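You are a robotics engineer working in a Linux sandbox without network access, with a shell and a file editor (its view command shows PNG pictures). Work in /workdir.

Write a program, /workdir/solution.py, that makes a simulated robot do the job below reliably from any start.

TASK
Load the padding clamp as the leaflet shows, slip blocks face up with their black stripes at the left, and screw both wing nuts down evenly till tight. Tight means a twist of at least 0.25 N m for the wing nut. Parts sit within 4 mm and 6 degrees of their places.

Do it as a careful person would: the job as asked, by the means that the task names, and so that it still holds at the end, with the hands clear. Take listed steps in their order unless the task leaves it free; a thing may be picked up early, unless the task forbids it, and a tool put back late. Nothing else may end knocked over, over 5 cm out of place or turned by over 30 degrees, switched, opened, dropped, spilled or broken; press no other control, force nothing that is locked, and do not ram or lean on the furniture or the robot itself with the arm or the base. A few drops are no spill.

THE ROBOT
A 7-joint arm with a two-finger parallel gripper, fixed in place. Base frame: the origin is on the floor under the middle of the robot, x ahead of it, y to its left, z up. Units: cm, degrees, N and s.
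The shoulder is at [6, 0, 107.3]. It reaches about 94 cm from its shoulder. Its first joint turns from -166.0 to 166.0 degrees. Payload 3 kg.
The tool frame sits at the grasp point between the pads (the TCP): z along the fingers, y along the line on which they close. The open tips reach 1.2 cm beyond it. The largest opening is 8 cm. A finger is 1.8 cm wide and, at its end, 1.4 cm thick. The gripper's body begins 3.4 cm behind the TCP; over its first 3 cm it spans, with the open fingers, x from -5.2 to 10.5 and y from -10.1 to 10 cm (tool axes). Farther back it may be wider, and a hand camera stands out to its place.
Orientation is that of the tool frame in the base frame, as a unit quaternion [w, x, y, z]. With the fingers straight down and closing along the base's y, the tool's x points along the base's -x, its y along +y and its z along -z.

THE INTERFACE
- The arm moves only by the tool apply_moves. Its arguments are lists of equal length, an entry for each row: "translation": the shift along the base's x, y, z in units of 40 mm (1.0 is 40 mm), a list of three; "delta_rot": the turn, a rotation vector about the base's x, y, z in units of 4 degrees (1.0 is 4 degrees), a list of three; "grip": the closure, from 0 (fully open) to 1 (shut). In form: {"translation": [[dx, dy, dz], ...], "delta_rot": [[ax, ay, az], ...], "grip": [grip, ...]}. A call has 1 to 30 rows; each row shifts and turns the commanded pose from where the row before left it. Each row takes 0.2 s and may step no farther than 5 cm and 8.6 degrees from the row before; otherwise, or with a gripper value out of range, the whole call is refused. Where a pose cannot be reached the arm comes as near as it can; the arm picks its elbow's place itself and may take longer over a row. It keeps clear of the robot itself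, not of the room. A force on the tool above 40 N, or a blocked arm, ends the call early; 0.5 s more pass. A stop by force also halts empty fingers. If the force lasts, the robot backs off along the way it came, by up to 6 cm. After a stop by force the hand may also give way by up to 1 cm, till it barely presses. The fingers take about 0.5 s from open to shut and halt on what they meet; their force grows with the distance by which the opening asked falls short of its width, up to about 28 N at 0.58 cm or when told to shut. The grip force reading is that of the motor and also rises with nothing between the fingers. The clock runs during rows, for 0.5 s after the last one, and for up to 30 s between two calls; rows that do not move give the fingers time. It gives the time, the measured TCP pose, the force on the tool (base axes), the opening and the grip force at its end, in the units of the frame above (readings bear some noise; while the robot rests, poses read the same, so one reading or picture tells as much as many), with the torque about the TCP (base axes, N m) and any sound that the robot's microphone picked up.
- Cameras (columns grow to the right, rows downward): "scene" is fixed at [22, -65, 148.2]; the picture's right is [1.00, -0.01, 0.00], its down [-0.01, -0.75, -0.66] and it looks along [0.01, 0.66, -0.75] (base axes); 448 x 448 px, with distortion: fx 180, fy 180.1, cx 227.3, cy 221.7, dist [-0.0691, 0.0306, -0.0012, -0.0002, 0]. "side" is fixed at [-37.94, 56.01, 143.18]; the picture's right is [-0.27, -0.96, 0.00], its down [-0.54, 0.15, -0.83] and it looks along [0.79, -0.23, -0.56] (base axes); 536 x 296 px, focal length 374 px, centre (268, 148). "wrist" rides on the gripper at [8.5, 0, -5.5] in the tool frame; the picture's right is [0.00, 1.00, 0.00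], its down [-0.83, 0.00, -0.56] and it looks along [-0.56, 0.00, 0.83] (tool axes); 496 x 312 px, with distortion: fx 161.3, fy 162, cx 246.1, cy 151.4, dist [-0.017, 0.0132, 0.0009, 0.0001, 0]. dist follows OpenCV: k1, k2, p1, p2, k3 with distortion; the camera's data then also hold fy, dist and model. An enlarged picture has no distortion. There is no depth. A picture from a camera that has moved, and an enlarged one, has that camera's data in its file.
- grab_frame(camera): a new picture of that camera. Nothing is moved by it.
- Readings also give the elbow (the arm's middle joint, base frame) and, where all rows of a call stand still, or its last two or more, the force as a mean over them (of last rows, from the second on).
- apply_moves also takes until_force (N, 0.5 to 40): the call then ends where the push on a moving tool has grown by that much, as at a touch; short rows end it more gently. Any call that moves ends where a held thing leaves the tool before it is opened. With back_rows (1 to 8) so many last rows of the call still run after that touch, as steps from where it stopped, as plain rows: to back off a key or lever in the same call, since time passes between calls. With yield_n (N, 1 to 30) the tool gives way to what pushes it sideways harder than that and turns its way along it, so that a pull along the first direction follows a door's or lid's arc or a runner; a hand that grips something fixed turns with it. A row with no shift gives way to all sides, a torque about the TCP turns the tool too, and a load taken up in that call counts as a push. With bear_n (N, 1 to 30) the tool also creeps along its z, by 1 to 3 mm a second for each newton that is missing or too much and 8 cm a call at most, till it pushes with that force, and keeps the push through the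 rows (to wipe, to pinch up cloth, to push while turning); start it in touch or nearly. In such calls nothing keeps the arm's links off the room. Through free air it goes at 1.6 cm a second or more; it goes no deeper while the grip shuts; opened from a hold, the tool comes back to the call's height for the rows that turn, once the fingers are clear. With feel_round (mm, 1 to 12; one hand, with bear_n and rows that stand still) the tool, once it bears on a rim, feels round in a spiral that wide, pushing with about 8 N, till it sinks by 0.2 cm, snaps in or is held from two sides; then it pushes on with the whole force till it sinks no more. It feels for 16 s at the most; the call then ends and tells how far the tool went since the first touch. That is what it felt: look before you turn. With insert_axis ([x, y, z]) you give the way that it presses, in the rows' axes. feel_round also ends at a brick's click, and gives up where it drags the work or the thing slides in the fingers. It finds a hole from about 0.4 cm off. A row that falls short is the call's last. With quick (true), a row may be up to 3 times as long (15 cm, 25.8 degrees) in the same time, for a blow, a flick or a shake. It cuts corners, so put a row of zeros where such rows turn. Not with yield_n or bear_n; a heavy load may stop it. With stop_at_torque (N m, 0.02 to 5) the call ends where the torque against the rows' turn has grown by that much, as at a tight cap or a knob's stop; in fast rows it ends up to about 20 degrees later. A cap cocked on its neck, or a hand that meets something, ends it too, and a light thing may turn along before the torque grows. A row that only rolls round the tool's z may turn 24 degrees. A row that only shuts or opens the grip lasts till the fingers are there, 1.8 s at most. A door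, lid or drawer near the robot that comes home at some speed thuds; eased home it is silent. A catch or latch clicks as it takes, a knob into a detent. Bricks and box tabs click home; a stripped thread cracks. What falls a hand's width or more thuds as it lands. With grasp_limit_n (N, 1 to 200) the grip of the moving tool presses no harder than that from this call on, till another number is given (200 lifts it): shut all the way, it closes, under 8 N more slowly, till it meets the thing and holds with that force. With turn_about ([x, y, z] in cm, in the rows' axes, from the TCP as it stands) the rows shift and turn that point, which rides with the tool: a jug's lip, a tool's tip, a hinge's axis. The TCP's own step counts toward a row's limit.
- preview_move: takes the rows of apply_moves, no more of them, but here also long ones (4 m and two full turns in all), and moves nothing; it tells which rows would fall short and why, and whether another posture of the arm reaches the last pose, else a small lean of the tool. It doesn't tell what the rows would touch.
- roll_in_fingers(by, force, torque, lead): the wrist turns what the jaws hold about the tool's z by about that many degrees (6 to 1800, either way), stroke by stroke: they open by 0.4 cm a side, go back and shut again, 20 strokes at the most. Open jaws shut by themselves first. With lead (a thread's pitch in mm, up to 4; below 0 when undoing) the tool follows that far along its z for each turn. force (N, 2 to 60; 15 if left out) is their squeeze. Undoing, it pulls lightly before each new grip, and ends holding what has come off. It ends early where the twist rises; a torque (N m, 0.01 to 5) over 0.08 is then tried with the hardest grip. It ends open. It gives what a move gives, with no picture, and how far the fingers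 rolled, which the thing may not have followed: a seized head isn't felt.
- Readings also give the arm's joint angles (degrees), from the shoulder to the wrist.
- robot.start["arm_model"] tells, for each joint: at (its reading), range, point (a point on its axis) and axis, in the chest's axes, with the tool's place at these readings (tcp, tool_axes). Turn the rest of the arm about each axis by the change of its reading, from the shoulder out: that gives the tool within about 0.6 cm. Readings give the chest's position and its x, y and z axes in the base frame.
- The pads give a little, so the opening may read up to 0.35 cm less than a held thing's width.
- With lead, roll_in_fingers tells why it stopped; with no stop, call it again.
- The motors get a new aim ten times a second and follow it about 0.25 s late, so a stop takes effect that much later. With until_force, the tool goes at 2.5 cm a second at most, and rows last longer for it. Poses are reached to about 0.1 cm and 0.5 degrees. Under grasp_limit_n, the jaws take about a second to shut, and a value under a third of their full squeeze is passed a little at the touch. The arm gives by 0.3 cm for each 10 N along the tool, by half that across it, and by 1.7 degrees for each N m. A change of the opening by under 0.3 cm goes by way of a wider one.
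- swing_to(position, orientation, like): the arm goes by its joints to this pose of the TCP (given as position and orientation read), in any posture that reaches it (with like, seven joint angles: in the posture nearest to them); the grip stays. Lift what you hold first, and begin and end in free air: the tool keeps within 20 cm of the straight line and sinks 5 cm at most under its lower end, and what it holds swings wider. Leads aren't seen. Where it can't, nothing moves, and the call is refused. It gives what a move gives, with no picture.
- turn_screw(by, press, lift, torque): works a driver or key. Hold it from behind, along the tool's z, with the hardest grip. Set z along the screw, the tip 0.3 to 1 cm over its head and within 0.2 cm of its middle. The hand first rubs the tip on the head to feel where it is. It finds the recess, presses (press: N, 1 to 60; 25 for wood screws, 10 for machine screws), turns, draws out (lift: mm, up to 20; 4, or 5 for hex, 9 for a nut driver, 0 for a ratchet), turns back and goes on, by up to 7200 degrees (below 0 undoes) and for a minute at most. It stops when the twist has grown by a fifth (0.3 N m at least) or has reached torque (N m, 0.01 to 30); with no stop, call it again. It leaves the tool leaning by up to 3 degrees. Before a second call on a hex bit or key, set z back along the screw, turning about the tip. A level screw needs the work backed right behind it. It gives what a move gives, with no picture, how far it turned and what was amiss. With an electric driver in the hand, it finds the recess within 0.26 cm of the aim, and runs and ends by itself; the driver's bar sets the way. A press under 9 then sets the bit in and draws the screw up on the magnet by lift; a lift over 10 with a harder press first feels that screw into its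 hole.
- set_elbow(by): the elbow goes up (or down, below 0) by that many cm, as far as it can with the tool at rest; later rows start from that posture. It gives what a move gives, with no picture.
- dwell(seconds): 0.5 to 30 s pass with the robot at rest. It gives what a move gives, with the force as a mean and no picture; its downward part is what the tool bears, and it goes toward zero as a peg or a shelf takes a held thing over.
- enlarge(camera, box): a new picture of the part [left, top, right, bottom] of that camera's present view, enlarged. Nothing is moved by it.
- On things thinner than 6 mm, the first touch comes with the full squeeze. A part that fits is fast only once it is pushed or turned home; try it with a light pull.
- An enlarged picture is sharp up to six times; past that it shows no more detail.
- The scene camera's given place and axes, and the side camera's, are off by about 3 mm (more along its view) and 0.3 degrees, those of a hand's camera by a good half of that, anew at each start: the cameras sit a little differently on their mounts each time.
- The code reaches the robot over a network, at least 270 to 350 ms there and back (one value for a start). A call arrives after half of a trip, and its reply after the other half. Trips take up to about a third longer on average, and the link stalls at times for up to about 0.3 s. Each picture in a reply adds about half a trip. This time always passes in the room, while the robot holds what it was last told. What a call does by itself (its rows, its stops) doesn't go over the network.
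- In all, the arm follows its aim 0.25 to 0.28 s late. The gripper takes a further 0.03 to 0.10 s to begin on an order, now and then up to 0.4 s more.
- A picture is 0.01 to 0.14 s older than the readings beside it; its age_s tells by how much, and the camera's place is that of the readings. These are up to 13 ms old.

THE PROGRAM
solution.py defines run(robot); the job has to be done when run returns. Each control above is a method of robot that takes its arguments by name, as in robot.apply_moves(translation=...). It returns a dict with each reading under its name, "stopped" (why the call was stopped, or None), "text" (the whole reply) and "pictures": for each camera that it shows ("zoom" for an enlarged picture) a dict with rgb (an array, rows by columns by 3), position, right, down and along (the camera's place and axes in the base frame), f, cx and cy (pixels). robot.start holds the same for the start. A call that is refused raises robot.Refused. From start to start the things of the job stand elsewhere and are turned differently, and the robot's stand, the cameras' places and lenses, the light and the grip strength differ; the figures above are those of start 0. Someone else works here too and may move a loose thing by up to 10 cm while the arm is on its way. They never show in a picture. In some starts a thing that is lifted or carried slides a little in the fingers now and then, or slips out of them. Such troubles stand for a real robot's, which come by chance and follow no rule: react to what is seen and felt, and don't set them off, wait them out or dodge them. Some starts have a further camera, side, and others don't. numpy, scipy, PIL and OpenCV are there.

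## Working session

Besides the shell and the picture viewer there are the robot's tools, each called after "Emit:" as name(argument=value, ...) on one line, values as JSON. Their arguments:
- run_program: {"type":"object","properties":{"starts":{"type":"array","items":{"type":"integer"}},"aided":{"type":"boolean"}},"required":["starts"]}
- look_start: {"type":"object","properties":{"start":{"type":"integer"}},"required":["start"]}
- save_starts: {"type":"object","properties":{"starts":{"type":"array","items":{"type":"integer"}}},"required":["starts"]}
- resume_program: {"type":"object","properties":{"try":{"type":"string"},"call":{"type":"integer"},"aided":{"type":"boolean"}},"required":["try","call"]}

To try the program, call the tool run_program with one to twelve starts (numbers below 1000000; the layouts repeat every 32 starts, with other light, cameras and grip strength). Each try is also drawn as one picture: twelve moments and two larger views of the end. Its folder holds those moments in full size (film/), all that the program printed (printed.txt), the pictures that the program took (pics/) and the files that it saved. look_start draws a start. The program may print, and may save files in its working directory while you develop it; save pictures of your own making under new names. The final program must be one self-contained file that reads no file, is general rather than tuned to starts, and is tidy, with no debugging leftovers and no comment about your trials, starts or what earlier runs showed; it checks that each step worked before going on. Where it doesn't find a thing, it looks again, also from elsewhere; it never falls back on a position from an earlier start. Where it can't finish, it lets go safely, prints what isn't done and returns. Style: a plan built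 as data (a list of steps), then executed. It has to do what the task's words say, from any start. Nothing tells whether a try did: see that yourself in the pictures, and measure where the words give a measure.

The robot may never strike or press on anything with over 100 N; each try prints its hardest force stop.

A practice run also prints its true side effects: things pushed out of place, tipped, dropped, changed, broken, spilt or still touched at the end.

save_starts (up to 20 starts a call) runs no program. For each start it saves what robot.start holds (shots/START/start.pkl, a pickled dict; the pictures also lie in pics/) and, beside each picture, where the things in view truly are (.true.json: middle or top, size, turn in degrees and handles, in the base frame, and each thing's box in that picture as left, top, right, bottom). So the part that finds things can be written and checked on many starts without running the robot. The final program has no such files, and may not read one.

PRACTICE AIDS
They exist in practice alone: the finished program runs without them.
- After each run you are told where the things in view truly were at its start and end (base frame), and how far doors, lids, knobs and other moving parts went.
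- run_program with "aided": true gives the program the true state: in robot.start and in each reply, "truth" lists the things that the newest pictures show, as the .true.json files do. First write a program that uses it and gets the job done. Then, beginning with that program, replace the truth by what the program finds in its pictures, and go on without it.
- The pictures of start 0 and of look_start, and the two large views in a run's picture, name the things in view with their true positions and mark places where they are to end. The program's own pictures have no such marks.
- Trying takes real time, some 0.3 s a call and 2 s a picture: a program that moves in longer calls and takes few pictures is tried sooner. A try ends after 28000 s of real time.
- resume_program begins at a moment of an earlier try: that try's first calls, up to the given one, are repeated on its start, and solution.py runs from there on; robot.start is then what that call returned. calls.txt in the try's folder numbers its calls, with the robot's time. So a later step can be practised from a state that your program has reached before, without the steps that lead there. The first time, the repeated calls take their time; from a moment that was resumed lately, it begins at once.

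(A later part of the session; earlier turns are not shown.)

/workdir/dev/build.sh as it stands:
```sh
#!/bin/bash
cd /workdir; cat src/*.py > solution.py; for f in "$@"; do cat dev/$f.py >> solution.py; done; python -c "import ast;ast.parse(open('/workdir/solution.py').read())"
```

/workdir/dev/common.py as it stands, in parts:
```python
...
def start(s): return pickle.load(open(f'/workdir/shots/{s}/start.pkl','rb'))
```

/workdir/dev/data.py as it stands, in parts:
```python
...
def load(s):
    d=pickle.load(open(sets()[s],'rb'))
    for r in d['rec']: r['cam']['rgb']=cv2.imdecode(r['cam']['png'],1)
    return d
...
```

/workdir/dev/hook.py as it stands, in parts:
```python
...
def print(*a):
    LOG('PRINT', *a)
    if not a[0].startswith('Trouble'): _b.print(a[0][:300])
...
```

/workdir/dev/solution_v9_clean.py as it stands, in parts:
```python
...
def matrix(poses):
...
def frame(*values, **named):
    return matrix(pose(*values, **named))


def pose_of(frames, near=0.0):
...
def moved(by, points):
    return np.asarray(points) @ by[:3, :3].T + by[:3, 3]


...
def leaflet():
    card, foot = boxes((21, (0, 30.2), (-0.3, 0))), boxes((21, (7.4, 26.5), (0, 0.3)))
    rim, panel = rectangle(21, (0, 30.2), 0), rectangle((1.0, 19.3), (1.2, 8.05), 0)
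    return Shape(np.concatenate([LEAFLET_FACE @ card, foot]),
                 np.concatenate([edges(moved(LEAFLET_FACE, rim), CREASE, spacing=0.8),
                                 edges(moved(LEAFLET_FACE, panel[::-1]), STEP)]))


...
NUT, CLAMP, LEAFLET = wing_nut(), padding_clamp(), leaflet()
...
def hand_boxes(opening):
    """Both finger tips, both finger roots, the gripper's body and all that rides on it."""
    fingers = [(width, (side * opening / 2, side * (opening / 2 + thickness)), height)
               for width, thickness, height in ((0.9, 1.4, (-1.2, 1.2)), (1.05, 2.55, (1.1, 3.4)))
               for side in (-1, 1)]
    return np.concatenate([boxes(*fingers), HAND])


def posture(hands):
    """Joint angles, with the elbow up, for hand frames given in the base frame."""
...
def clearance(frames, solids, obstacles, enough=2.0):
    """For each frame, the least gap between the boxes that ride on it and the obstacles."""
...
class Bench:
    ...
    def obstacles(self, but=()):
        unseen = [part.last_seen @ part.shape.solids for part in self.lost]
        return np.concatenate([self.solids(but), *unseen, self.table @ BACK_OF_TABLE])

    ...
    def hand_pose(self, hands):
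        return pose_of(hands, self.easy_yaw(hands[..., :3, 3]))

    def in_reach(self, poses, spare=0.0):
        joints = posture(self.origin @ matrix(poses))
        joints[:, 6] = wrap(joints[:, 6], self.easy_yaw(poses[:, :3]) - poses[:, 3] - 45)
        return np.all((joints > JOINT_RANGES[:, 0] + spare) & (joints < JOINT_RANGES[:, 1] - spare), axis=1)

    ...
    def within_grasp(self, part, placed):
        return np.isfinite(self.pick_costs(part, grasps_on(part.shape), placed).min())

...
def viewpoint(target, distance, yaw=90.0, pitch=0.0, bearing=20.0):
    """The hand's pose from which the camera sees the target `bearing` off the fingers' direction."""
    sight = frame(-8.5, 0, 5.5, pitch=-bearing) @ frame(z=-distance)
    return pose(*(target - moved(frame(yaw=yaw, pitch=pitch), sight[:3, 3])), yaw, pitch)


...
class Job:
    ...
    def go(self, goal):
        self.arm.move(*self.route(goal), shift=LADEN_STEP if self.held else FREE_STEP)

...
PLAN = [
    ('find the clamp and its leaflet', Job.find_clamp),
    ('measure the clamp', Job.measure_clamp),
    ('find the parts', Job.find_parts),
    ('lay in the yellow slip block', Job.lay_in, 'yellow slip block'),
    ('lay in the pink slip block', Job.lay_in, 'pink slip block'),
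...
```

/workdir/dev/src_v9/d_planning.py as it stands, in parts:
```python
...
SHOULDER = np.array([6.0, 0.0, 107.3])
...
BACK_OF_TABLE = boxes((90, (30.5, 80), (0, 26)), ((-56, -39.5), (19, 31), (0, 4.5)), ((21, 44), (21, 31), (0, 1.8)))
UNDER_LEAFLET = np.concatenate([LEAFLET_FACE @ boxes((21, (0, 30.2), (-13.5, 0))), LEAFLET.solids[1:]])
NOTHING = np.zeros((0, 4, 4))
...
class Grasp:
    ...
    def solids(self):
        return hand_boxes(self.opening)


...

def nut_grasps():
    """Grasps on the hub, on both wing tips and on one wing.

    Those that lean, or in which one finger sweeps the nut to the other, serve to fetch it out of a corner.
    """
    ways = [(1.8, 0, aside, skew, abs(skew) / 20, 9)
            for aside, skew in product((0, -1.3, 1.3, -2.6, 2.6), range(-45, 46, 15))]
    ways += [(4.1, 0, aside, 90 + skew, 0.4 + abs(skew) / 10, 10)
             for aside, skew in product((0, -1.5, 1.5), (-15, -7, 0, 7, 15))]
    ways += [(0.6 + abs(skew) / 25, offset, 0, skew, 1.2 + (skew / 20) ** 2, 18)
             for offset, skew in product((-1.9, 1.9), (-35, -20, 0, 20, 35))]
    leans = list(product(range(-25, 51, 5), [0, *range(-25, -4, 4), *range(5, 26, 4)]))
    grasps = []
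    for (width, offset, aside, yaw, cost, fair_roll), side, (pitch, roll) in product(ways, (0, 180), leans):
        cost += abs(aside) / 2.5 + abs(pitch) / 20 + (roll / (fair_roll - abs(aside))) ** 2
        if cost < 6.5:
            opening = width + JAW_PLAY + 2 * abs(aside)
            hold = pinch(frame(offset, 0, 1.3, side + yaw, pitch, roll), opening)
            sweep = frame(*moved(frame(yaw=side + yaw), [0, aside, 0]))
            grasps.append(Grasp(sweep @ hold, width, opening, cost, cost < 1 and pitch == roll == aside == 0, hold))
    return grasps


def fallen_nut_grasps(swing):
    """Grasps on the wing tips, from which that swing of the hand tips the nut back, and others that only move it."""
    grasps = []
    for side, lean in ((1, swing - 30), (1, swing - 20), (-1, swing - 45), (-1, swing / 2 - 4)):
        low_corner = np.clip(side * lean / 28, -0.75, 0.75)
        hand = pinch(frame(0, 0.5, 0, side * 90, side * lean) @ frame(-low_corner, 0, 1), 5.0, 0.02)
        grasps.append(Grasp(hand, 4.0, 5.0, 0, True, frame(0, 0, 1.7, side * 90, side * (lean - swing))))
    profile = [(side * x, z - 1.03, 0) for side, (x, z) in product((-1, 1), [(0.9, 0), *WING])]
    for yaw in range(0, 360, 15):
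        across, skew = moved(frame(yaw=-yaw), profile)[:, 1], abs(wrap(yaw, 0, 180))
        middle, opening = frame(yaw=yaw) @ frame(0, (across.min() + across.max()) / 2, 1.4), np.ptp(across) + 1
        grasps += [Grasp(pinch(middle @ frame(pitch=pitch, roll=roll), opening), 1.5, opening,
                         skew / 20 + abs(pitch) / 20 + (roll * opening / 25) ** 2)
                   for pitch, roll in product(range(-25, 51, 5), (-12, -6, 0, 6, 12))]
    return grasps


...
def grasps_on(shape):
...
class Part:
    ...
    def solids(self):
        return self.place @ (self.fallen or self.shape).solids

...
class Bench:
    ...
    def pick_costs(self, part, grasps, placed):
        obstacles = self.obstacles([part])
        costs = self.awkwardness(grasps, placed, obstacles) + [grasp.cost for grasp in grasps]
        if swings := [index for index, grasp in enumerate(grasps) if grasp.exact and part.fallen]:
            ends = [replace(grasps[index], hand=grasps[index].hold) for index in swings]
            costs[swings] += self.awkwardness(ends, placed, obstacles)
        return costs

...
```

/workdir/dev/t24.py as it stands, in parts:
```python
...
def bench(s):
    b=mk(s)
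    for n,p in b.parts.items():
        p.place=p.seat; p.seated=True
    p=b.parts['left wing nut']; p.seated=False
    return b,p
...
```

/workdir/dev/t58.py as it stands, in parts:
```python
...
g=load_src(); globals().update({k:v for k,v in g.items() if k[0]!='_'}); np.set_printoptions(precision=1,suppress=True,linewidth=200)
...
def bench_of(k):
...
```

View /workdir/runs/093_start159448/film.png

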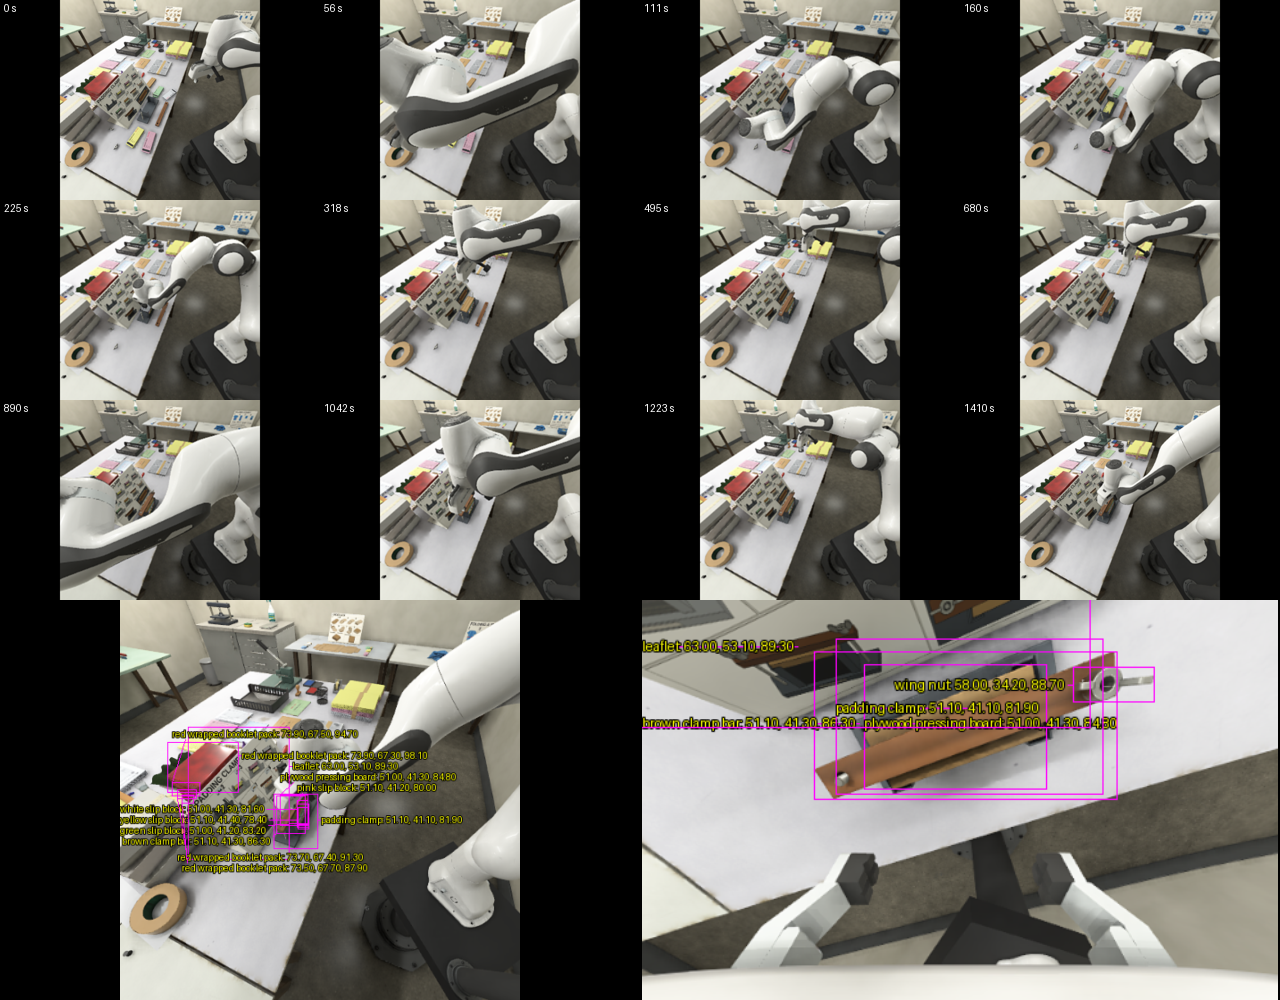

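```bash
cd /workdir && ls runs/093_start159448/pics | awk -F_ '$1>=226 && $1<=270' | grep png | tr '\n' ' '; python - <<'E'
import cv2,glob,numpy as np
R='/workdir/runs/093_start159448/pics/'
fs=[R+f'{n:03d}_zoom.png' for n in (229,245,268,269)]
fs+= [f for f in sorted(glob.glob(R+'*_wrist.png')) if 226<=int(f.split('/')[-1][:3])<=240][:8]
ims=[]
for f in fs:
    im=cv2.imread(f); s=420/max(im.shape[:2]); im=cv2.resize(im,None,fx=s,fy=s)
    c=np.zeros((340,420,3),np.uint8); h=min(340,im.shape[0]); c[:h,:im.shape[1]]=im[:h,:420]
    cv2.putText(c,f.split('/')[-1],(3,335),0,0.6,(0,255,255),2); ims.append(c)
ims+=[np.zeros_like(ims[0])]*(-len(ims)%3)
cv2.imwrite('/workdir/pics/f1.png',np.vstack([np.hstack(ims[i:i+3]) for i in range(0,len(ims),3)]))
E
sed -n 188,208p runs/093_start159448/calls.txt
```

```text
229_zoom.png 242_zoom.png 245_zoom.png 246_zoom.png 247_zoom.png 249_zoom.png 250_zoom.png 251_zoom.png 252_zoom.png 253_zoom.png 256_zoom.png 257_zoom.png 258_zoom.png 259_zoom.png 260_zoom.png 262_zoom.png 263_zoom.png 264_zoom.png 265_zoom.png 268_zoom.png 269_zoom.png 270_zoom.png 188 414.4 s apply_moves
189 421.0 s apply_moves
190 422.8 s apply_moves
191 424.2 s apply_moves
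192 430.8 s apply_moves
193 436.6 s apply_moves
194 436.8 s enlarge
195 438.4 s apply_moves
196 439.6 s apply_moves
197 442.0 s apply_moves
198 443.6 s apply_moves
199 445.2 s apply_moves
200 446.4 s apply_moves
201 447.8 s apply_moves
202 449.2 s apply_moves
203 450.8 s apply_moves
204 455.1 s apply_moves
205 459.3 s apply_moves
206 459.6 s enlarge
207 463.5 s apply_moves
208 465.6 s swing_to
```

View /workdir/pics/f1.png

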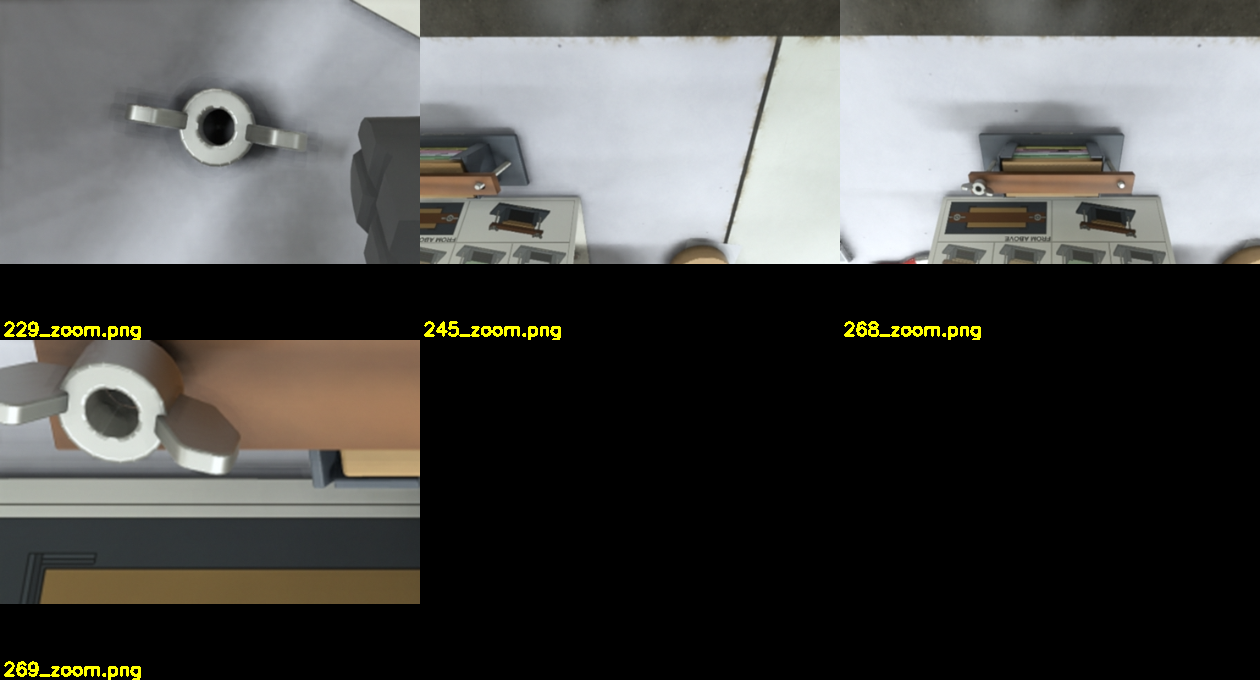

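```bash
cd /workdir && ls runs/093_start159448/film; python - <<'E'
import cv2,glob,numpy as np
R='/workdir/runs/093_start159448/pics/'
ims=[]
for n in range(278,287):
    f=R+f'{n:03d}_zoom.png'
    im=cv2.imread(f); s=420/max(im.shape[:2]); im=cv2.resize(im,None,fx=s,fy=s)
    c=np.zeros((280,420,3),np.uint8); h=min(280,im.shape[0]); c[:h,:im.shape[1]]=im[:h,:420]
    cv2.putText(c,f.split('/')[-1],(3,275),0,0.6,(0,255,255),2); ims.append(c)
cv2.imwrite('/workdir/pics/f1.png',np.vstack([np.hstack(ims[i:i+3]) for i in range(0,len(ims),3)]))
E
cat dev/spy.py; cat dev/hook.py; cat dev/x12.py; cat dev/ed.py
```

```text
00_0s.png
01_56s.png
02_111s.png
03_160s.png
04_225s.png
05_318s.png
06_495s.png
07_680s.png
08_890s.png
09_1042s.png
10_1223s.png
11_1410s.png


# ================================================================ development only
import pickle as _pickle, time as _time, traceback as _tb
np.set_printoptions(precision=2, suppress=True, linewidth=220)
import builtins as _b
def LOG(*x):
    with open('log.txt', 'a') as f: _b.print(*x, file=f)
class Spy:
    def __init__(s, r):
        s.r = r; s.start = r.start; s.Refused = r.Refused; s.n = 0; s.truth = list(r.start.get('truth', [])); s.all = list(s.truth); s.t = 0
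    def __getattr__(s, name):
        f = getattr(s.r, name)
        def call(**k):
            l = f(**k); s.n += 1; s.t = l.get('time_s', s.t)
            if name in ('enlarge', 'grab_frame') and 'truth' in l: s.truth = list(l['truth']); s.all += s.truth
            odd = {a: b for a, b in l.items() if 'heard' in a or 'reach' in a}
            if l.get('stopped') or odd: LOG('   #%d' % s.n, (l.get('stopped') or '')[:70], odd or '', l.get('wrist_force'))
            return l
        return call
def true_frames(truth, bench, name):
    return [(inv(bench.origin) @ frame(*t['centre'], t['yaw']), t.get('tilt', 0)) for t in truth if t['name'].endswith(name)]

# ---- hooks
_run = run; _J = {}; _REC = []
_NAMES = {id(v): k + ' slip block' for k, v in BLOCKS.items()}; _NAMES.update({id(BOARD): 'pressing board', id(BAR): 'clamp bar', id(NUT): 'wing nut', id(CLAMP): 'padding clamp', id(LEAFLET): 'leaflet'}); _NAMES.update({id(s): 'nut' for s in FALLEN_NUTS})
_best_fit = best_fit
def _err(shape, placed):
    j = _J['job']; name = _NAMES.get(id(shape), 'padding clamp'); h = corners(shape.solids)[:, 2].max() / 2; c = placed @ frame(z=h)
    F = true_frames(j.arm.robot.truth, j.bench, name)
    if not F: return ''
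    T, tilt = min(F, key=lambda f: norm((f[0] - c)[:3, 3]))
    return 'err %s %.1f tilt %s' % ((c - T)[:3, 3], wrap(pose_of(c)[3] - pose_of(T)[3], 0, shape.period), tilt)
def best_fit(view, shape, guesses, freedom, reach):
    placed, q = _best_fit(view, shape, guesses, freedom, reach)
    who = [f.name for f in _tb.extract_stack() if f.name not in ('w', 'best_fit', '<listcomp>')][-2:]
    LOG('  fit', '/'.join(who), 'v%d' % getattr(view, 'n', len(_REC) - 1), _NAMES.get(id(shape), 'padding clamp'), 'q %.2f' % q, pose_of(placed), 'd', pose_of(inv(guesses[0]) @ placed) if len(guesses) else 0, _err(shape, placed))
    _REC[getattr(view, 'n', -1)].setdefault('fits', []).append((who, _NAMES.get(id(shape), 'padding clamp'), np.array(guesses), placed, q))
    return placed, q
_look = Arm.look
def _look2(self, *a):
    v = _look(self, *a); v.n = len(_REC)
    _REC.append(dict(png=cv2.imencode('.png', np.uint8(np.round(v.rgb / self.gain)))[1], gain=self.gain, focal=v.focal, centre=v.centre, camera=v.camera, blinds=v.blinds, truth=self.robot.truth, origin=self.bench.origin, hand=self.hand, call=self.robot.n))
    return v
Arm.look = _look2
def _wrap(cls, name, show=None):
    f = getattr(cls, name)
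    def w(self, *a, **k):
        j = _J['job']; r = j.arm.robot
        try: out = f(self, *a, **k)
        except Trouble as e:
            LOG('!', name, '#%d' % r.n, e); raise
        LOG(name, '#%d t%.0f' % (r.n, r.t), j.arm.pose, 'w', j.arm.width, 'j3', j.arm.reading['joint angles'][2], show(self, out, *a) if show else ''); return out
    setattr(cls, name, w)
_wrap(Bench, 'choose_grasp', lambda s, o, p: '%s %s w%.1f c%.1f %s' % (p.name, pose_of(o[0].hand), o[0].width, o[0].cost, o[1]))
for _n in ('pick', 'insert', 'put_down', 'recover'): _wrap(Job, _n, lambda s, *a: (s.arm.reading['wrist_force'], s.arm.reading['finger_force']))
_wrap(Job, 'stroke', lambda s, o, c: '%s turned %.0f drag %.2f %s' % (c.nut.name, c.turned, c.drag, c.tight))
_wrap(Job, 'pull_up', lambda s, o, c: (s.arm.reading['ft_torque'][2], o))
_wrap(Arm, 'lower', lambda s, o, *a: o)
_init = Job.__init__
def _init2(self, robot): _J['job'] = self; _init(self, robot)
Job.__init__ = _init2
def run(robot):
    r = Spy(robot); t0 = _time.process_time()
    try: _run(r)
    except Exception: LOG(_tb.format_exc()); print('CRASH', _tb.format_exc()[-300:])
    LOG('end', r.n, r.t, 'cpu %.0f' % (_time.process_time() - t0)); _pickle.dump(_REC, open('views.pkl', 'wb'))
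def print(*a):
    LOG('PRINT', *a)
    if not a[0].startswith('Trouble'): _b.print(a[0][:300])
_SNAP = {}
_attempt = attempt
def _snap(job):
    b = job.bench
    _SNAP[job.arm.robot.n] = _pickle.dumps(dict(bench={k: v for k, v in vars(b).items() if k != 'parts'}, mount=job.arm.mount, hue=job.colour_cast,
        parts={n: (p.place, p.seated) for n, p in job.parts.items()}, screws={n: {k: v for k, v in vars(s).items() if k != 'nut'} for n, s in job.screws.items()}))
    _pickle.dump(_SNAP, open('snap.pkl', 'wb'))
def attempt(job, *a):
    _snap(job); return _attempt(job, *a)
def restore(robot, blob):
    d = _pickle.loads(blob); robot.start = {**robot.start, **robot.grab_frame(camera='wrist')}
    job = Job(robot); vars(job.bench).update(d['bench']); job.arm.mount = d['mount']; job.colour_cast = d['hue']
    for n, (pl, s) in d['parts'].items(): job.parts[n].place, job.parts[n].seated = pl, s
    for n, s in d['screws'].items(): job.screws[n] = Screw(job.parts[n], **s)
    return job

# resume with the four blocks already in the clamp
def _seat(job):
    job.colour_cast = np.zeros(2)
    for n, p in job.parts.items():
        if 'slip' in n: p.place, p.seated = p.seat, True
PLAN[:] = [PLAN[0], ('seat', _seat), PLAN[1], PLAN[2], PLAN[7]]
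_run3 = run
def run(robot):
    if 'wrist' not in robot.start['pictures']:
        robot.start['pictures'].update(robot.grab_frame(camera='wrist')['pictures'])
    _run3(robot)
_wrap(Job, 'drag'); _wrap(Job, 'let_go')
_play = Arm.play
def _play2(self, poses, turning=True, **o):
    r = _play(self, poses, turning, **o)
    if 'insert_axis' in o or (o and self.opening == 0 and self.width < 0.2): LOG('play', o, self.pose, self.reading['wrist_force'], self.reading['text'][:160].replace('\n', ' '))
    return r
Arm.play = _play2
ATTEMPTS = 3
def sub(p, a, b):
    p='/workdir/src/'+p; s=open(p).read(); assert s.count(a)==1,(p,a,s.count(a)); open(p,'w').write(s.replace(a,b))
def between(p, a, b, new):
    p='/workdir/src/'+p; s=open(p).read(); i=s.index(a); j=s.index(b,i) if b else len(s); open(p,'w').write(s[:i]+new+s[j:])
```

View /workdir/pics/f1.png

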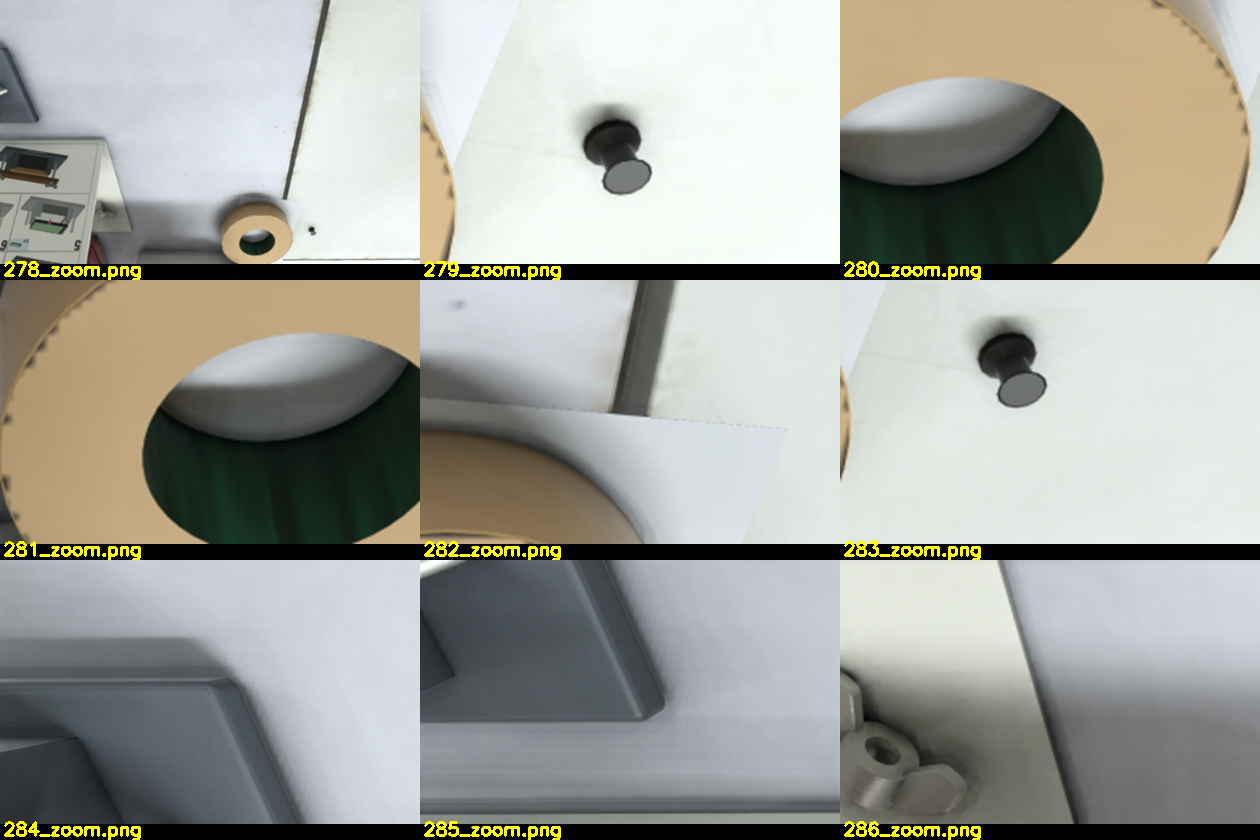

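```bash
cd /workdir && cat dev/t58.py; echo ------; cat dev/t64.py; ls shots | head -50 | tr '\n' ' '; nproc
```

```text
from data import *
g=load_src(); globals().update({k:v for k,v in g.items() if k[0]!='_'}); np.set_printoptions(precision=1,suppress=True,linewidth=200)
import json,sys
LAY=pickle.load(open('/workdir/dev/lay2.pkl','rb')); NL=pickle.load(open('/workdir/dev/lay.pkl','rb'))
def bench_of(k):
    L=LAY[k]; c=[t for t in L if t['name']=='padding clamp'][0]; b=Bench(); b.origin=frame(*c['centre'][:2],76,c['yaw'])
    F=lambda t: inv(b.origin)@frame(*t['centre'][:2],76,t['yaw'])
    nuts=[t for t in NL[k] if t['name']=='wing nut']
    for n,p in b.parts.items():
        if p.shape is NUT: p.place=F(nuts.pop()) if nuts else None
        else: p.place=F([t for t in L if t['name'].endswith(n)][0])
    lf=[t for t in L if t['name']=='leaflet']
    if lf: b.leaflet=F(lf[0])@frame(0,-16.85)
    return b
def path(b,p,grasp,start,goal):
    solids=np.concatenate([hand_boxes(grasp.width),inv(grasp.hand)@p.shape.solids])
    r=b.route(start,goal,solids,inv(grasp.hand)); P=np.concatenate([line(a,c,1.5,6) for a,c in zip([start]+r,r)])
    return r,(matrix(P)@inv(grasp.hand))[:,:3,3]
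def sim(k):
    b=bench_of(k); out=[]
    order=list(b.parts.values()); nuts=sorted([p for p in order[6:] if p.place is not None],key=lambda p:p.place[1,3])
    for p,x in zip(nuts,(STUD_X,-STUD_X)): p.seat=frame(x,0,STUD_TOP)
    for p in order[:6]+nuts:
        for _ in range(3):
            grasp,direct=b.choose_grasp(p); start=b.hand_pose(p.place@grasp.hand); was=p.place; p.place=None
            if grasp.hold is not None: grasp=replace(grasp,hand=grasp.hold,opening=grasp.width+.8)
            if direct: break
            ch=[]
            for spot in islice(b.free_spots(p,grasp,was),15):
                with suppress(Trouble): ch.append((spot,*path(b,p,grasp,start,b.hand_pose(spot@grasp.hand)+pose(z=.6))))
            spot,r,C=min(ch,key=lambda c: round(np.max(c[1],axis=0)[2])); p.place=spot
            if p.shape is not NUT or C[:,2].max()>1: out.append('%s MOVE g%s %s->%s ymin %.0f zmax %.0f'%(p.name[:7],pose_of(grasp.hand)[[0,4]],pose_of(was)[[0,1,3]],pose_of(spot)[[0,1,3]],C[:,1].min(),C[:,2].max()))
        if p.shape is NUT: goal=pose(*p.seat[:3,3],b.easy_yaw(p.seat[:3,3])+135)+pose(z=3.4)
        else:
            nearest=wrap(0,pose_of(was)[3],p.shape.period); (landing,),_=b.landings(p,[grasp],[nearest,nearest+p.shape.period])
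            above=b.hand_pose(frame(z=STUD_TOP+3,yaw=pose_of(landing)[3])@grasp.hand); goal=above+pose(yaw=np.copysign(20,b.easy_yaw(above[:3])-above[3]))
        r,C=path(b,p,grasp,start,goal)
        if C[:,1].min()<min(-13,was[1,3]-.5) or r[0][2]>12: out.append('%s IN y0 %.0f ymin %.0f lift %.0f'%(p.name[:7],was[1,3],C[:,1].min(),r[0][2]))
        p.place,p.seated=p.seat,True
    return k,out
if __name__=='__main__':
    from multiprocessing import Pool
    with Pool(2) as pool:
        for k,o in pool.map(sim,range(32)): print(k,re.sub(r' +',' ',' | '.join(o)))
------
exec(open('/workdir/dev/t58.py').read().split('def path')[0])
from multiprocessing import Pool
R=pickle.load(open('moved.pkl','rb'))
def sim(k):
    b=bench_of(k); out=[]
    for p in list(b.parts.values())[:6]:
        if not b.within_grasp(p,p.place): out.append((k,p.name,'START STUCK'))
        for r in R:
            if r[0]!=k or r[1]!=p.name or (r[2] and 'board' not in p.name): continue
            p.place=frame(*r[3][:2],yaw=r[3][2])
            if b.within_grasp(p,p.place): continue
            try:
                pr,goal=b.choose_drag(p); s=b.hand_pose(p.place@pr.hand)
                rt=b.route(viewpoint(HOME,46),s+pose(z=3),hand_boxes(8)); res='ok %s -> %s'%(pose_of(pr.hand)[[0,3,4]],(goal-p.place)[:2,3])
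            except Trouble as e: res='FAIL '+str(e)
            out.append((k,p.name[:6],r[3].round(),res))
        p.place,p.seated=p.seat,True
    return out
if __name__=='__main__':
    with Pool(2) as P:
        for r in sum(P.map(sim,range(32)),[]): print(*r)
0 1 10 11 12 13 14 15 16 17 18 19 2 20 200 200000 200001 200002 200003 200004 200005 200006 200007 200008 200009 200010 200011 200012 200013 200014 200015 200016 200017 200018 200019 201 202 203 204 205 206 207 208 209 21 210 211 212 213 214 2
```

```bash
cd /workdir/dev && cat > t70.py <<'E'
exec(open('/workdir/dev/t58.py').read().split('def path')[0])
from multiprocessing import Pool
def sim(k):
    b=bench_of(k); out=[]
    for p in list(b.parts.values())[:6]: p.place,p.seated=p.seat,True
    nuts=sorted([p for p in list(b.parts.values())[6:] if p.place is not None],key=lambda p:p.place[1,3])
    rng=np.random.default_rng(k)
    for p in nuts:
        home=p.place
        for i in range(24):
            d=rng.uniform(4,10); a=rng.uniform(0,360)
            p.place=frame(*moved(frame(yaw=a),[d,0,0]))@home@frame(yaw=rng.uniform(-30,30))
            L=pose_of(inv(b.leaflet)@p.place)
            near=abs(L[0])<30 and L[1]>3 or L[1]>20
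            ok=b.within_grasp(p,p.place) if near else True
            out.append((k,L[[0,1,3]],ok))
        p.place,p.seated=p.seat,True
    return out
if __name__=='__main__':
    with Pool(2) as P: R=sum(P.map(sim,range(32)),[])
    pickle.dump(R,open('nutmoved.pkl','wb'))
    bad=[r for r in R if not r[2]]
    print(len(R),len(bad))
    for r in bad: print(r[0],r[1],end='; ')
E
time OMP_NUM_THREADS=1 python t70.py
```

```text
1536 156
0 [-18.9  15.6 157.7]; 1 [-21.5  13.8  89.9]; 3 [-22.4  15.  108.4]; 3 [-26.5  21.3 123.9]; 3 [-19.6  18.2  85.6]; 3 [-22.6  22.  103.7]; 3 [-23.   22.  118.5]; 3 [-19.2  18.9 106.8]; 3 [-19.   19.7 100.5]; 4 [ -20.    16.2 -137.6]; 5 [-20.2  10.7  14.3]; 6 [-25.4  24.8 -94.6]; 6 [-22.9  16.7 -69.8]; 6 [-29.5  26.5 -87.4]; 6 [-22.9  22.8 -93.8]; 6 [-23.7  27.  -71.2]; 6 [ -19.1   20.3 -115.9]; 6 [-21.2  21.5 -93.6]; 6 [-33.5  25.7 -87.6]; 7 [-19.   13.4 -20.8]; 7 [-23.   22.4 -63.5]; 7 [-22.   24.2 -19. ]; 7 [-20.9  15.7 -44.1]; 8 [ -19.9   12.1 -122.6]; 8 [ -19.3   11.  -129.2]; 8 [ -20.1   17.8 -133.5]; 8 [ -20.1   14.3 -126.3]; 8 [ -19.    10.2 -122.4]; 9 [-21.5  23.7 171.2]; 9 [-23.6  23.8 122. ]; 9 [-23.4  23.1 136.2]; 11 [-17.4  10.3  42.3]; 11 [-17.3   9.1  39. ]; 11 [-13.7  10.1  88.1]; 11 [-8.5  5.2 36. ]; 11 [-11.1   5.6  44.4]; 11 [-21.7  14.5 -75.4]; 11 [-17.   10.4 -72.6]; 11 [-22.4  15.7 -68.8]; 11 [-18.4  10.1 -84. ]; 11 [-21.4  20.  -66.4]; 11 [-20.1  21.8 -78.3]; 11 [-20.5  16.2 -40.8]; 11 [-22.   20.5 -63.1]; 11 [-22.1  18.4 -74.1]; 11 [-19.8  16.  -44.9]; 13 [-21.5  18.  -78.8]; 14 [-19.6  13.8 148.9]; 14 [-20.6  13.1 122.8]; 15 [-18.1  13.8 110.4]; 15 [-22.1  18.1 -74.1]; 16 [-18.1  19.9 -32.1]; 16 [-20.7  19.2 -66.7]; 17 [-21.8  18.8 -57.5]; 17 [-25.2  17.2 -67.9]; 17 [-23.8  16.3 -70.4]; 17 [-22.   13.8 -76.1]; 17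 [-28.9  27.3 102.5]; 17 [-22.1  20.   93.7]; 17 [-23.1  19.9 109.7]; 17 [-23.   23.4  91. ]; 17 [-37.9  23.1  91.6]; 17 [-38.   22.1 113.5]; 17 [-21.6  16.3 101.1]; 17 [-37.8  21.  109.2]; 17 [-29.9  26.2  97.9]; 17 [-33.9  26.7 127.5]; 17 [-24.2  19.9 100.4]; 17 [-34.3  24.   82.2]; 17 [-20.4  16.8 114.2]; 18 [-18.3  16.9  90.6]; 18 [-20.9  13.5 100.8]; 18 [-20.1  20.   66.1]; 18 [-18.1  15.  118.9]; 18 [-20.2  20.1  79.4]; 19 [-41.   24.3 -39.8]; 19 [-42.5  23.  -67.4]; 19 [-44.5  22.  -24.4]; 19 [-40.7  23.1 -44.5]; 21 [-16.6  10.3   9.3]; 21 [-16.7  12.3  20.2]; 21 [-17.8  10.8 -19.9]; 21 [-15.9  10.7  12.4]; 21 [-11.6   4.9 -20.5]; 21 [-19.1  12.4  90.9]; 21 [-18.6   9.5  91.9]; 22 [-29.   26.6 148. ]; 22 [-42.6  22.4 144.8]; 22 [-36.5  25.2  98.6]; 22 [-26.2  23.1 104.6]; 22 [-40.7  24.8 113.1]; 22 [-32.9  27.1  96.2]; 22 [-39.3  24.1 112.5]; 22 [-27.9  23.  137.8]; 22 [-28.   25.4 132.7]; 22 [-40.5  23.2 102.1]; 22 [-41.1  24.1  98.4]; 22 [-27.4  25.1 139.6]; 22 [-38.8  25.3 103.4]; 23 [-22.9  17.4 121.1]; 24 [-19.2  24.   87. ]; 24 [-20.9  21.4 127.8]; 24 [-26.2  22.9 121.5]; 24 [-24.8  26.   91.4]; 24 [-21.   18.1 133.5]; 24 [-17.8  19.8 104.6]; 24 [-19.6  23.8 118. ]; 25 [-19.6  11.3 -80.1]; 25 [-29.3  21.5 -33.3]; 25 [-22.3  18.8 -24. ]; 25 [-21.3  23.4 -67.3]; 25 [-32.6  23.2 -51.9]; 25 [-21.7  23.6 -46.4]; 25 [-18.8  12.2 -42.6]; 25 [-26.9  21.8 -71.2]; 25 [-22.8  15.5 -65.5]; 25 [-19.9  20.3 -65.7]; 25 [-20.   20.6 -23.9]; 26 [-19.9  12.6 127.4]; 26 [-24.7  18.9 143. ]; 26 [-29.7  19.3 136.4]; 27 [ -36.1   23.  -170.7]; 27 [ -40.8   21.  -167.1]; 27 [ -25.7   20.4 -145.4]; 27 [ -40.6   21.7 -137. ]; 27 [-20.8  13.9  70.3]; 27 [-15.8  16.6  79.1]; 27 [-20.5  16.   86.8]; 27 [-23.9  21.2  78. ]; 27 [-16.3  16.5  93.4]; 27 [-17.6  17.6  52.8]; 27 [-16.6  15.1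  98.2]; 28 [ -19.3   24.2 -178.7]; 28 [ -21.4   23.1 -170.3]; 28 [-30.2  24.9 177. ]; 28 [ -19.8   21.  -125. ]; 28 [ -26.2   28.4 -133.7]; 28 [ -30.2   27.5 -153.1]; 29 [-17.1  12.6 159.1]; 29 [-22.5  25.5 -95.4]; 29 [-30.1  27.1 -85.8]; 29 [-29.9  28.8 -72.4]; 29 [ -23.8   26.5 -127.7]; 29 [-21.9  13.7 -76.5]; 29 [-22.1  24.5 -71.1]; 29 [-24.   30.  -95.4]; 29 [ -22.5   29.2 -111.6]; 29 [-19.6  23.5 -99.9]; 30 [ -27.9   26.6 -174.3]; 30 [-24.9  24.2 172.5]; 30 [ -18.6   11.3 -177.1]; 30 [-16.   19.5 149.9]; 30 [-19.8  12.6 161. ]; 30 [-22.   26.3 148. ]; 30 [-17.3  11.7 149.8]; 30 [ -18.5   13.2 -158.8]; 
real	3m17.030s
user	5m34.915s
sys	0m41.989s
```

```bash
cd /workdir && cat > dev/x13.py <<'E'

# resume with the slabs already in the clamp; look under the leaflet
def _seat(job):
    job.colour_cast = np.zeros(2)
    for n, p in job.parts.items():
        if 'left' not in n: p.place, p.seated = p.seat, True
def _peek(job):
    for d, yaw, pitch in ((30, 180, 20), (28, 180, 40), (28, 200, 45)):
        v = job.bench.hand_pose(matrix(viewpoint(np.array((-17, 19, 3)), d, yaw, pitch, 10)))
        print('PEEK', v, job.bench.in_reach(v[None], 3))
        try:
            job.go(v); job.arm.robot.enlarge(camera='wrist', box=[100, 0, 400, 200]); job.arm.robot.grab_frame(camera='scene')
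        except Trouble as e: LOG(e)
PLAN[:] = [PLAN[0], ('seat', _seat), PLAN[1], ('peek', _peek)]
_run3 = run
def run(robot):
    if 'wrist' not in robot.start['pictures']:
        robot.start['pictures'].update(robot.grab_frame(camera='wrist')['pictures'])
    _run3(robot)
ATTEMPTS = 2
E
dev/build.sh spy hook x13
```

```text
(no output)
```

Emit:
resume_program(try="093_start159448", call=205)

```text
start 159448: the program ran to its end; ended at 690 s after 53 calls; force stops 0; side effects: none; picture: runs/094_start159448/film.png
truly, at the start (base frame, cm): yellow slip block middle [33.4, 57.4, 76.8], turned -52.0 degrees; pink slip block middle [26.4, 49.8, 76.8], turned -40.0 degrees; white slip block middle [58.6, 17.6, 76.8], turned 110.0 degrees; green slip block middle [66.4, 26.0, 76.8], turned -50.0 degrees; plywood pressing board middle [81.4, 27.8, 76.8], turned 131.0 degrees; brown clamp bar middle [43.2, 32.3, 76.7], turned -45.0 degrees; wing nut middle [46.2, 72.3, 77.0], turned 67.0 degrees; wing nut middle [32.2, 71.3, 77.0], turned -48.0 degrees
truly, at the end (base frame, cm): yellow slip block middle [51.1, 41.4, 78.4], turned -45.0 degrees; pink slip block middle [51.1, 41.2, 80.0], turned -45.0 degrees; white slip block middle [51.0, 41.3, 81.6], turned -45.0 degrees; green slip block middle [51.0, 41.2, 83.2], turned -45.0 degrees; plywood pressing board middle [51.0, 41.3, 84.8], turned 135.0 degrees; brown clamp bar middle [51.1, 41.3, 86.3], turned -45.0 degrees; wing nut middle [53.5, 67.8, 77.2], turned 93.0 degrees; wing nut middle [58.0, 34.2, 88.7], turned 120.0 degrees
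Not done: find the clamp and its leaflet; seat; measure the clamp; peek
```

```bash
cd /workdir && sed -i "s/    job.colour_cast = np.zeros(2)/    job.colour_cast = np.zeros(2); job.bench.origin = frame(51.06, 41.14, 76, -45)/; s/PLAN\[:\] = .*/PLAN[:] = [('seat', _seat), ('peek', _peek)]/" dev/x13.py && dev/build.sh spy hook x13
```

```text
(no output)
```

Emit:
resume_program(try="093_start159448", call=205)

```text
start 159448: the program ran to its end; ended at 460 s after 1 calls; force stops 0; side effects: none; picture: runs/095_start159448/film.png
truly, at the start (base frame, cm): yellow slip block middle [33.4, 57.4, 76.8], turned -52.0 degrees; pink slip block middle [26.4, 49.8, 76.8], turned -40.0 degrees; white slip block middle [58.6, 17.6, 76.8], turned 110.0 degrees; green slip block middle [66.4, 26.0, 76.8], turned -50.0 degrees; plywood pressing board middle [81.4, 27.8, 76.8], turned 131.0 degrees; brown clamp bar middle [43.2, 32.3, 76.7], turned -45.0 degrees; wing nut middle [46.2, 72.3, 77.0], turned 67.0 degrees; wing nut middle [32.2, 71.3, 77.0], turned -48.0 degrees
truly, at the end (base frame, cm): yellow slip block middle [51.1, 41.4, 78.4], turned -45.0 degrees; pink slip block middle [51.1, 41.2, 80.0], turned -45.0 degrees; white slip block middle [51.0, 41.3, 81.6], turned -45.0 degrees; green slip block middle [51.0, 41.2, 83.2], turned -45.0 degrees; plywood pressing board middle [51.0, 41.3, 84.8], turned 135.0 degrees; brown clamp bar middle [51.1, 41.3, 86.3], turned -45.0 degrees; wing nut middle [53.5, 67.8, 77.2], turned 93.0 degrees; wing nut middle [58.0, 34.2, 88.7], turned 120.0 degrees; leaflet middle [63.0, 53.1, 89.3], turned -45.0 degrees; padding clamp middle [51.1, 41.1, 81.9], turned -45.0 degrees; red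 wrapped booklet pack middle [73.9, 67.3, 98.1], turned 135.0 degrees; red wrapped booklet pack middle [73.9, 67.5, 94.7], turned 135.0 degrees
PEEK
PEEK
PEEK
The clamp is loaded and both wing nuts are tight.
```

```bash
cd /workdir && cat runs/095_start159448/log.txt; cd dev; cat > t71.py <<'E'
exec(open('/workdir/dev/t58.py').read().split('def path')[0])
b=bench_of(159448%32)
for p in b.parts.values(): p.place=None
for d,yaw,pitch,bear in product((25,32),(0,30,60,90,180,210),(-40,-20,0,20,40),(10,30)):
    v=b.hand_pose(matrix(viewpoint(np.array((-17,19,1)),d,yaw,pitch,bear)))
    eye=moved(matrix(v),[-8.5,0,5.5])
    if eye[0]<-30: print(d,yaw,pitch,bear,v,eye,b.in_reach(v[None],3),clearance(matrix([v]),hand_boxes(8),b.obstacles()),posture(b.origin@matrix(v[None]))[0])
E
python t71.py
```

```text
PRINT PEEK [-28.32  19.    24.47 180.    20.     0.  ] [False]
the hand finds no way
PRINT PEEK [-33.98  19.    17.57 180.    40.     0.  ] [False]
the hand finds no way
PRINT PEEK [-34.08  12.78  16.04 200.    45.     0.  ] [False]
the hand finds no way
PRINT The clamp is loaded and both wing nuts are tight.
end 0 0 cpu 0
25 0 -40 10 [-26.1  19.   18.3   0.  -40.    0. ] [-36.2  19.   17.1] [False] [1.4] [ 70.1  69.4   0.   30.6 -36.   97.7 115.8]
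25 0 -40 30 [-30.4  19.   10.8   0.  -40.    0. ] [-40.5  19.    9.6] [False] [1.4] [ 72.4  74.5   0.   30.6 -34.9  94.9 120.6]
25 0 -20 30 [-26.3  19.   14.8   0.  -20.    0. ] [-36.2  19.   17.1] [False] [1.4] [ 65.8  70.2   0.   30.6 -18.7  86.8 113.1]
25 30 -40 10 [-24.9  14.4  18.3  30.  -40.   -0. ] [-33.6   9.4  17.1] [ True] [2.] [ 69.3  51.8   0.   63.5 -43.9  67.4 102.9]
25 30 -40 30 [-28.6  12.3  10.8  30.  -40.   -0. ] [-37.3   7.3   9.6] [ True] [2.] [ 72.3  57.4   0.   63.8 -45.1  65.  109.5]
25 30 -20 30 [-25.   14.4  14.8  30.  -20.    0. ] [-33.6   9.4  17.1] [ True] [2.] [ 65.5  53.7   0.   61.8 -22.3  62.9  90.4]
32 0 -40 10 [-31.5  19.   22.8   0.  -40.    0. ] [-41.5  19.   21.6] [False] [1.4] [ 73.4  66.4   0.   30.6 -35.3 102.1 116.7]
32 0 -40 30 [-37.   19.   13.2   0.  -40.    0. ] [-47.1  19.   11.9] [False] [1.4] [ 76.2  72.7   0.   30.6 -33.8  98.5 122.7]
32 0 -20 10 [-23.1  19.   26.5   0.  -20.    0. ] [-33.   19.   28.7] [False] [0.9] [ 64.1  61.7   0.   30.6 -18.9  94.3 108.7]
32 0 -20 30 [-31.6  19.   19.3   0.  -20.    0. ] [-41.5  19.   21.6] [False] [1.4] [ 69.2  67.    0.   30.6 -18.2  90.9 115.3]
32 0 0 30 [-24.5  19.   23.2   0.   -0.    0. ] [-33.   19.   28.7] [False] [1.4] [ 60.2  63.6   0.   30.6   0.   85.8 105.2]
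32 30 -40 10 [-29.5  11.8  22.8  30.  -40.   -0. ] [-38.2   6.7  21.6] [ True] [2.] [ 73.8  48.3   0.   62.9 -42.2  73.1 103.1]
32 30 -40 30 [-34.3   9.   13.2  30.  -40.   -0. ] [-43.    4.   11.9] [ True] [2.] [ 77.7  55.4   0.   63.5 -43.1  69.9 111.4]
32 30 -20 10 [-22.3  15.9  26.5  30.  -20.    0. ] [-30.9  11.   28.7] [ True] [2.] [ 63.7  51.    0.   50.1 -20.2  75.8  83.2]
32 30 -20 30 [-29.7  11.7  19.3  30.  -20.    0. ] [-38.2   6.7  21.6] [ True] [2.] [ 69.6  49.    0.   63.2 -21.7  67.3  93. ]
32 30 0 30 [-23.5  15.3  23.2  30.   -0.    0. ] [-30.9  11.   28.7] [ True] [2.] [60.2 57.2  0.  41.3 -0.  81.4 75.2]
32 60 -40 30 [-27.    1.7  13.2  60.  -40.    0. ] [-32.   -7.   11.9] [ True] [2.] [ 69.7  29.5   0.  109.8 -67.5  34.6 110.5]
32 180 40 10 [-36.  19.  19. 180.  40.   0.] [-33.   19.   28.7] [False] [1.4] [ 75.8  68.9   0.   30.6 -34.3 101.4 -59.8]
32 210 40 10 [-33.4   9.5  19.  210.   40.    0. ] [-30.9  11.   28.7] [ True] [2.] [ 77.1  50.8   0.   63.6 -42.2  72.9 -72.3]
```

```bash
cd /workdir/dev; cat > t72.py <<'E'
exec(open('/workdir/dev/t58.py').read().split('def path')[0])
from multiprocessing import Pool
R=[r for r in pickle.load(open('nutmoved.pkl','rb')) if not r[2]]+[(159448%32,np.array([-17.2,20.6,138]),False)]
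src=open('/workdir/src/d_planning.py').read(); f=src[src.index('def nut_grasps'):src.index('def fallen_nut_grasps')]
exec(f.replace('nut_grasps','wide').replace('range(-25, 51, 5)','range(-25, 71, 5)').replace('6.5','7.5'),g)
G0=grasps_on(NUT); G1=g['wide'](); print(len(G0),len(G1))
THICK=g['UNDER_LEAFLET']; THIN=LEAFLET.solids[:1]
def sim(r):
    k,L,_=r; b=bench_of(k); P=list(b.parts.values())
    for p in P: p.place,p.seated=p.seat,True
    p=P[-1]; p.seated=False; on=abs(L[0])<21 and 7.4<L[1]<26.5
    p.place=b.leaflet@frame(L[0],L[1],0.3*on,L[2])
    free=clearance(p.place[None],NUT.solids,np.concatenate([THIN,CLAMP.solids,BACK_OF_TABLE]))[0]
    res=[]
    for U,G in ((THICK[:1],G0),(THIN,G0),(THIN,G1)):
        g['UNDER_LEAFLET']=U; res.append(bool(res and res[-1]) or bool(np.isfinite(b.pick_costs(p,G,p.place).min())))
    return k,L,free,res,norm(moved(b.origin@p.place,[0,0,0])[:2]-SHOULDER[:2])
if __name__=='__main__':
    with Pool(2) as P: O=P.map(sim,R)
    pickle.dump(O,open('t72.pkl','wb'))
    print(O[-1]); O=[o for o in O if o[2]>0.5]
    print(len(O),np.sum([o[3] for o in O],0))
    for o in O:
        if not o[3][2]: print(o[0],o[1][:2],'%.0f'%o[4],end='; ')
E
time OMP_NUM_THREADS=1 python t72.py
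```

```text
14612 19660
(24, array([-17.2,  20.6, 138. ]), np.float64(2.0), [False, False, False], np.float64(82.87062494515656))
129 [ 3 52 66]
3 [-19.6  18.2] 76; 3 [-19.2  18.9] 77; 3 [-19.   19.7] 77; 6 [-25.4  24.8] 89; 6 [-29.5  26.5] 92; 6 [-22.9  22.8] 87; 6 [-23.7  27. ] 91; 6 [-19.1  20.3] 83; 6 [-21.2  21.5] 85; 6 [-33.5  25.7] 93; 7 [-22.   24.2] 84; 11 [-20.1  21.8] 80; 15 [-18.1  13.8] 70; 16 [-18.1  19.9] 78; 16 [-20.7  19.2] 78; 17 [-21.8  18.8] 84; 17 [-28.9  27.3] 94; 17 [-22.1  20. ] 85; 17 [-23.1  19.9] 85; 17 [-23.   23.4] 88; 17 [-37.9  23.1] 94; 17 [-21.6  16.3] 81; 17 [-37.8  21. ] 92; 17 [-29.9  26.2] 93; 17 [-33.9  26.7] 96; 17 [-24.2  19.9] 85; 17 [-34.3  24. ] 93; 17 [-20.4  16.8] 81; 18 [-18.3  16.9] 73; 18 [-18.1  15. ] 71; 18 [-20.2  20.1] 76; 21 [-16.6  10.3] 64; 21 [-16.7  12.3] 66; 21 [-15.9  10.7] 64; 22 [-29.   26.6] 91; 22 [-36.5  25.2] 93; 22 [-32.9  27.1] 93; 24 [-19.2  24. ] 87; 24 [-20.9  21.4] 84; 24 [-24.8  26. ] 90; 24 [-21.   18.1] 81; 24 [-17.8  19.8] 82; 24 [-19.6  23.8] 86; 25 [-22.3  18.8] 83; 25 [-21.3  23.4] 87; 25 [-21.7  23.6] 87; 25 [-26.9  21.8] 88; 25 [-19.9  20.3] 83; 25 [-20.   20.6] 84; 26 [-24.7  18.9] 88; 27 [-15.8  16.6] 76; 27 [-20.5  16. ] 77; 27 [-16.3  16.5] 76; 27 [-17.6  17.6] 78; 27 [-16.6  15.1] 75; 28 [-19.3  24.2] 88; 28 [-21.4  23.1] 87; 28 [-30.2  24.9] 92; 28 [-19.8  21. ] 85; 28 [-30.2  27.5] 94; 30 [-16.   19.5] 77; 30 [-17.3  11.7] 69; 24 [-17.2  20.6] 83; 
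real	2m29.697s
user	4m11.371s
sys	0m31.275s
```

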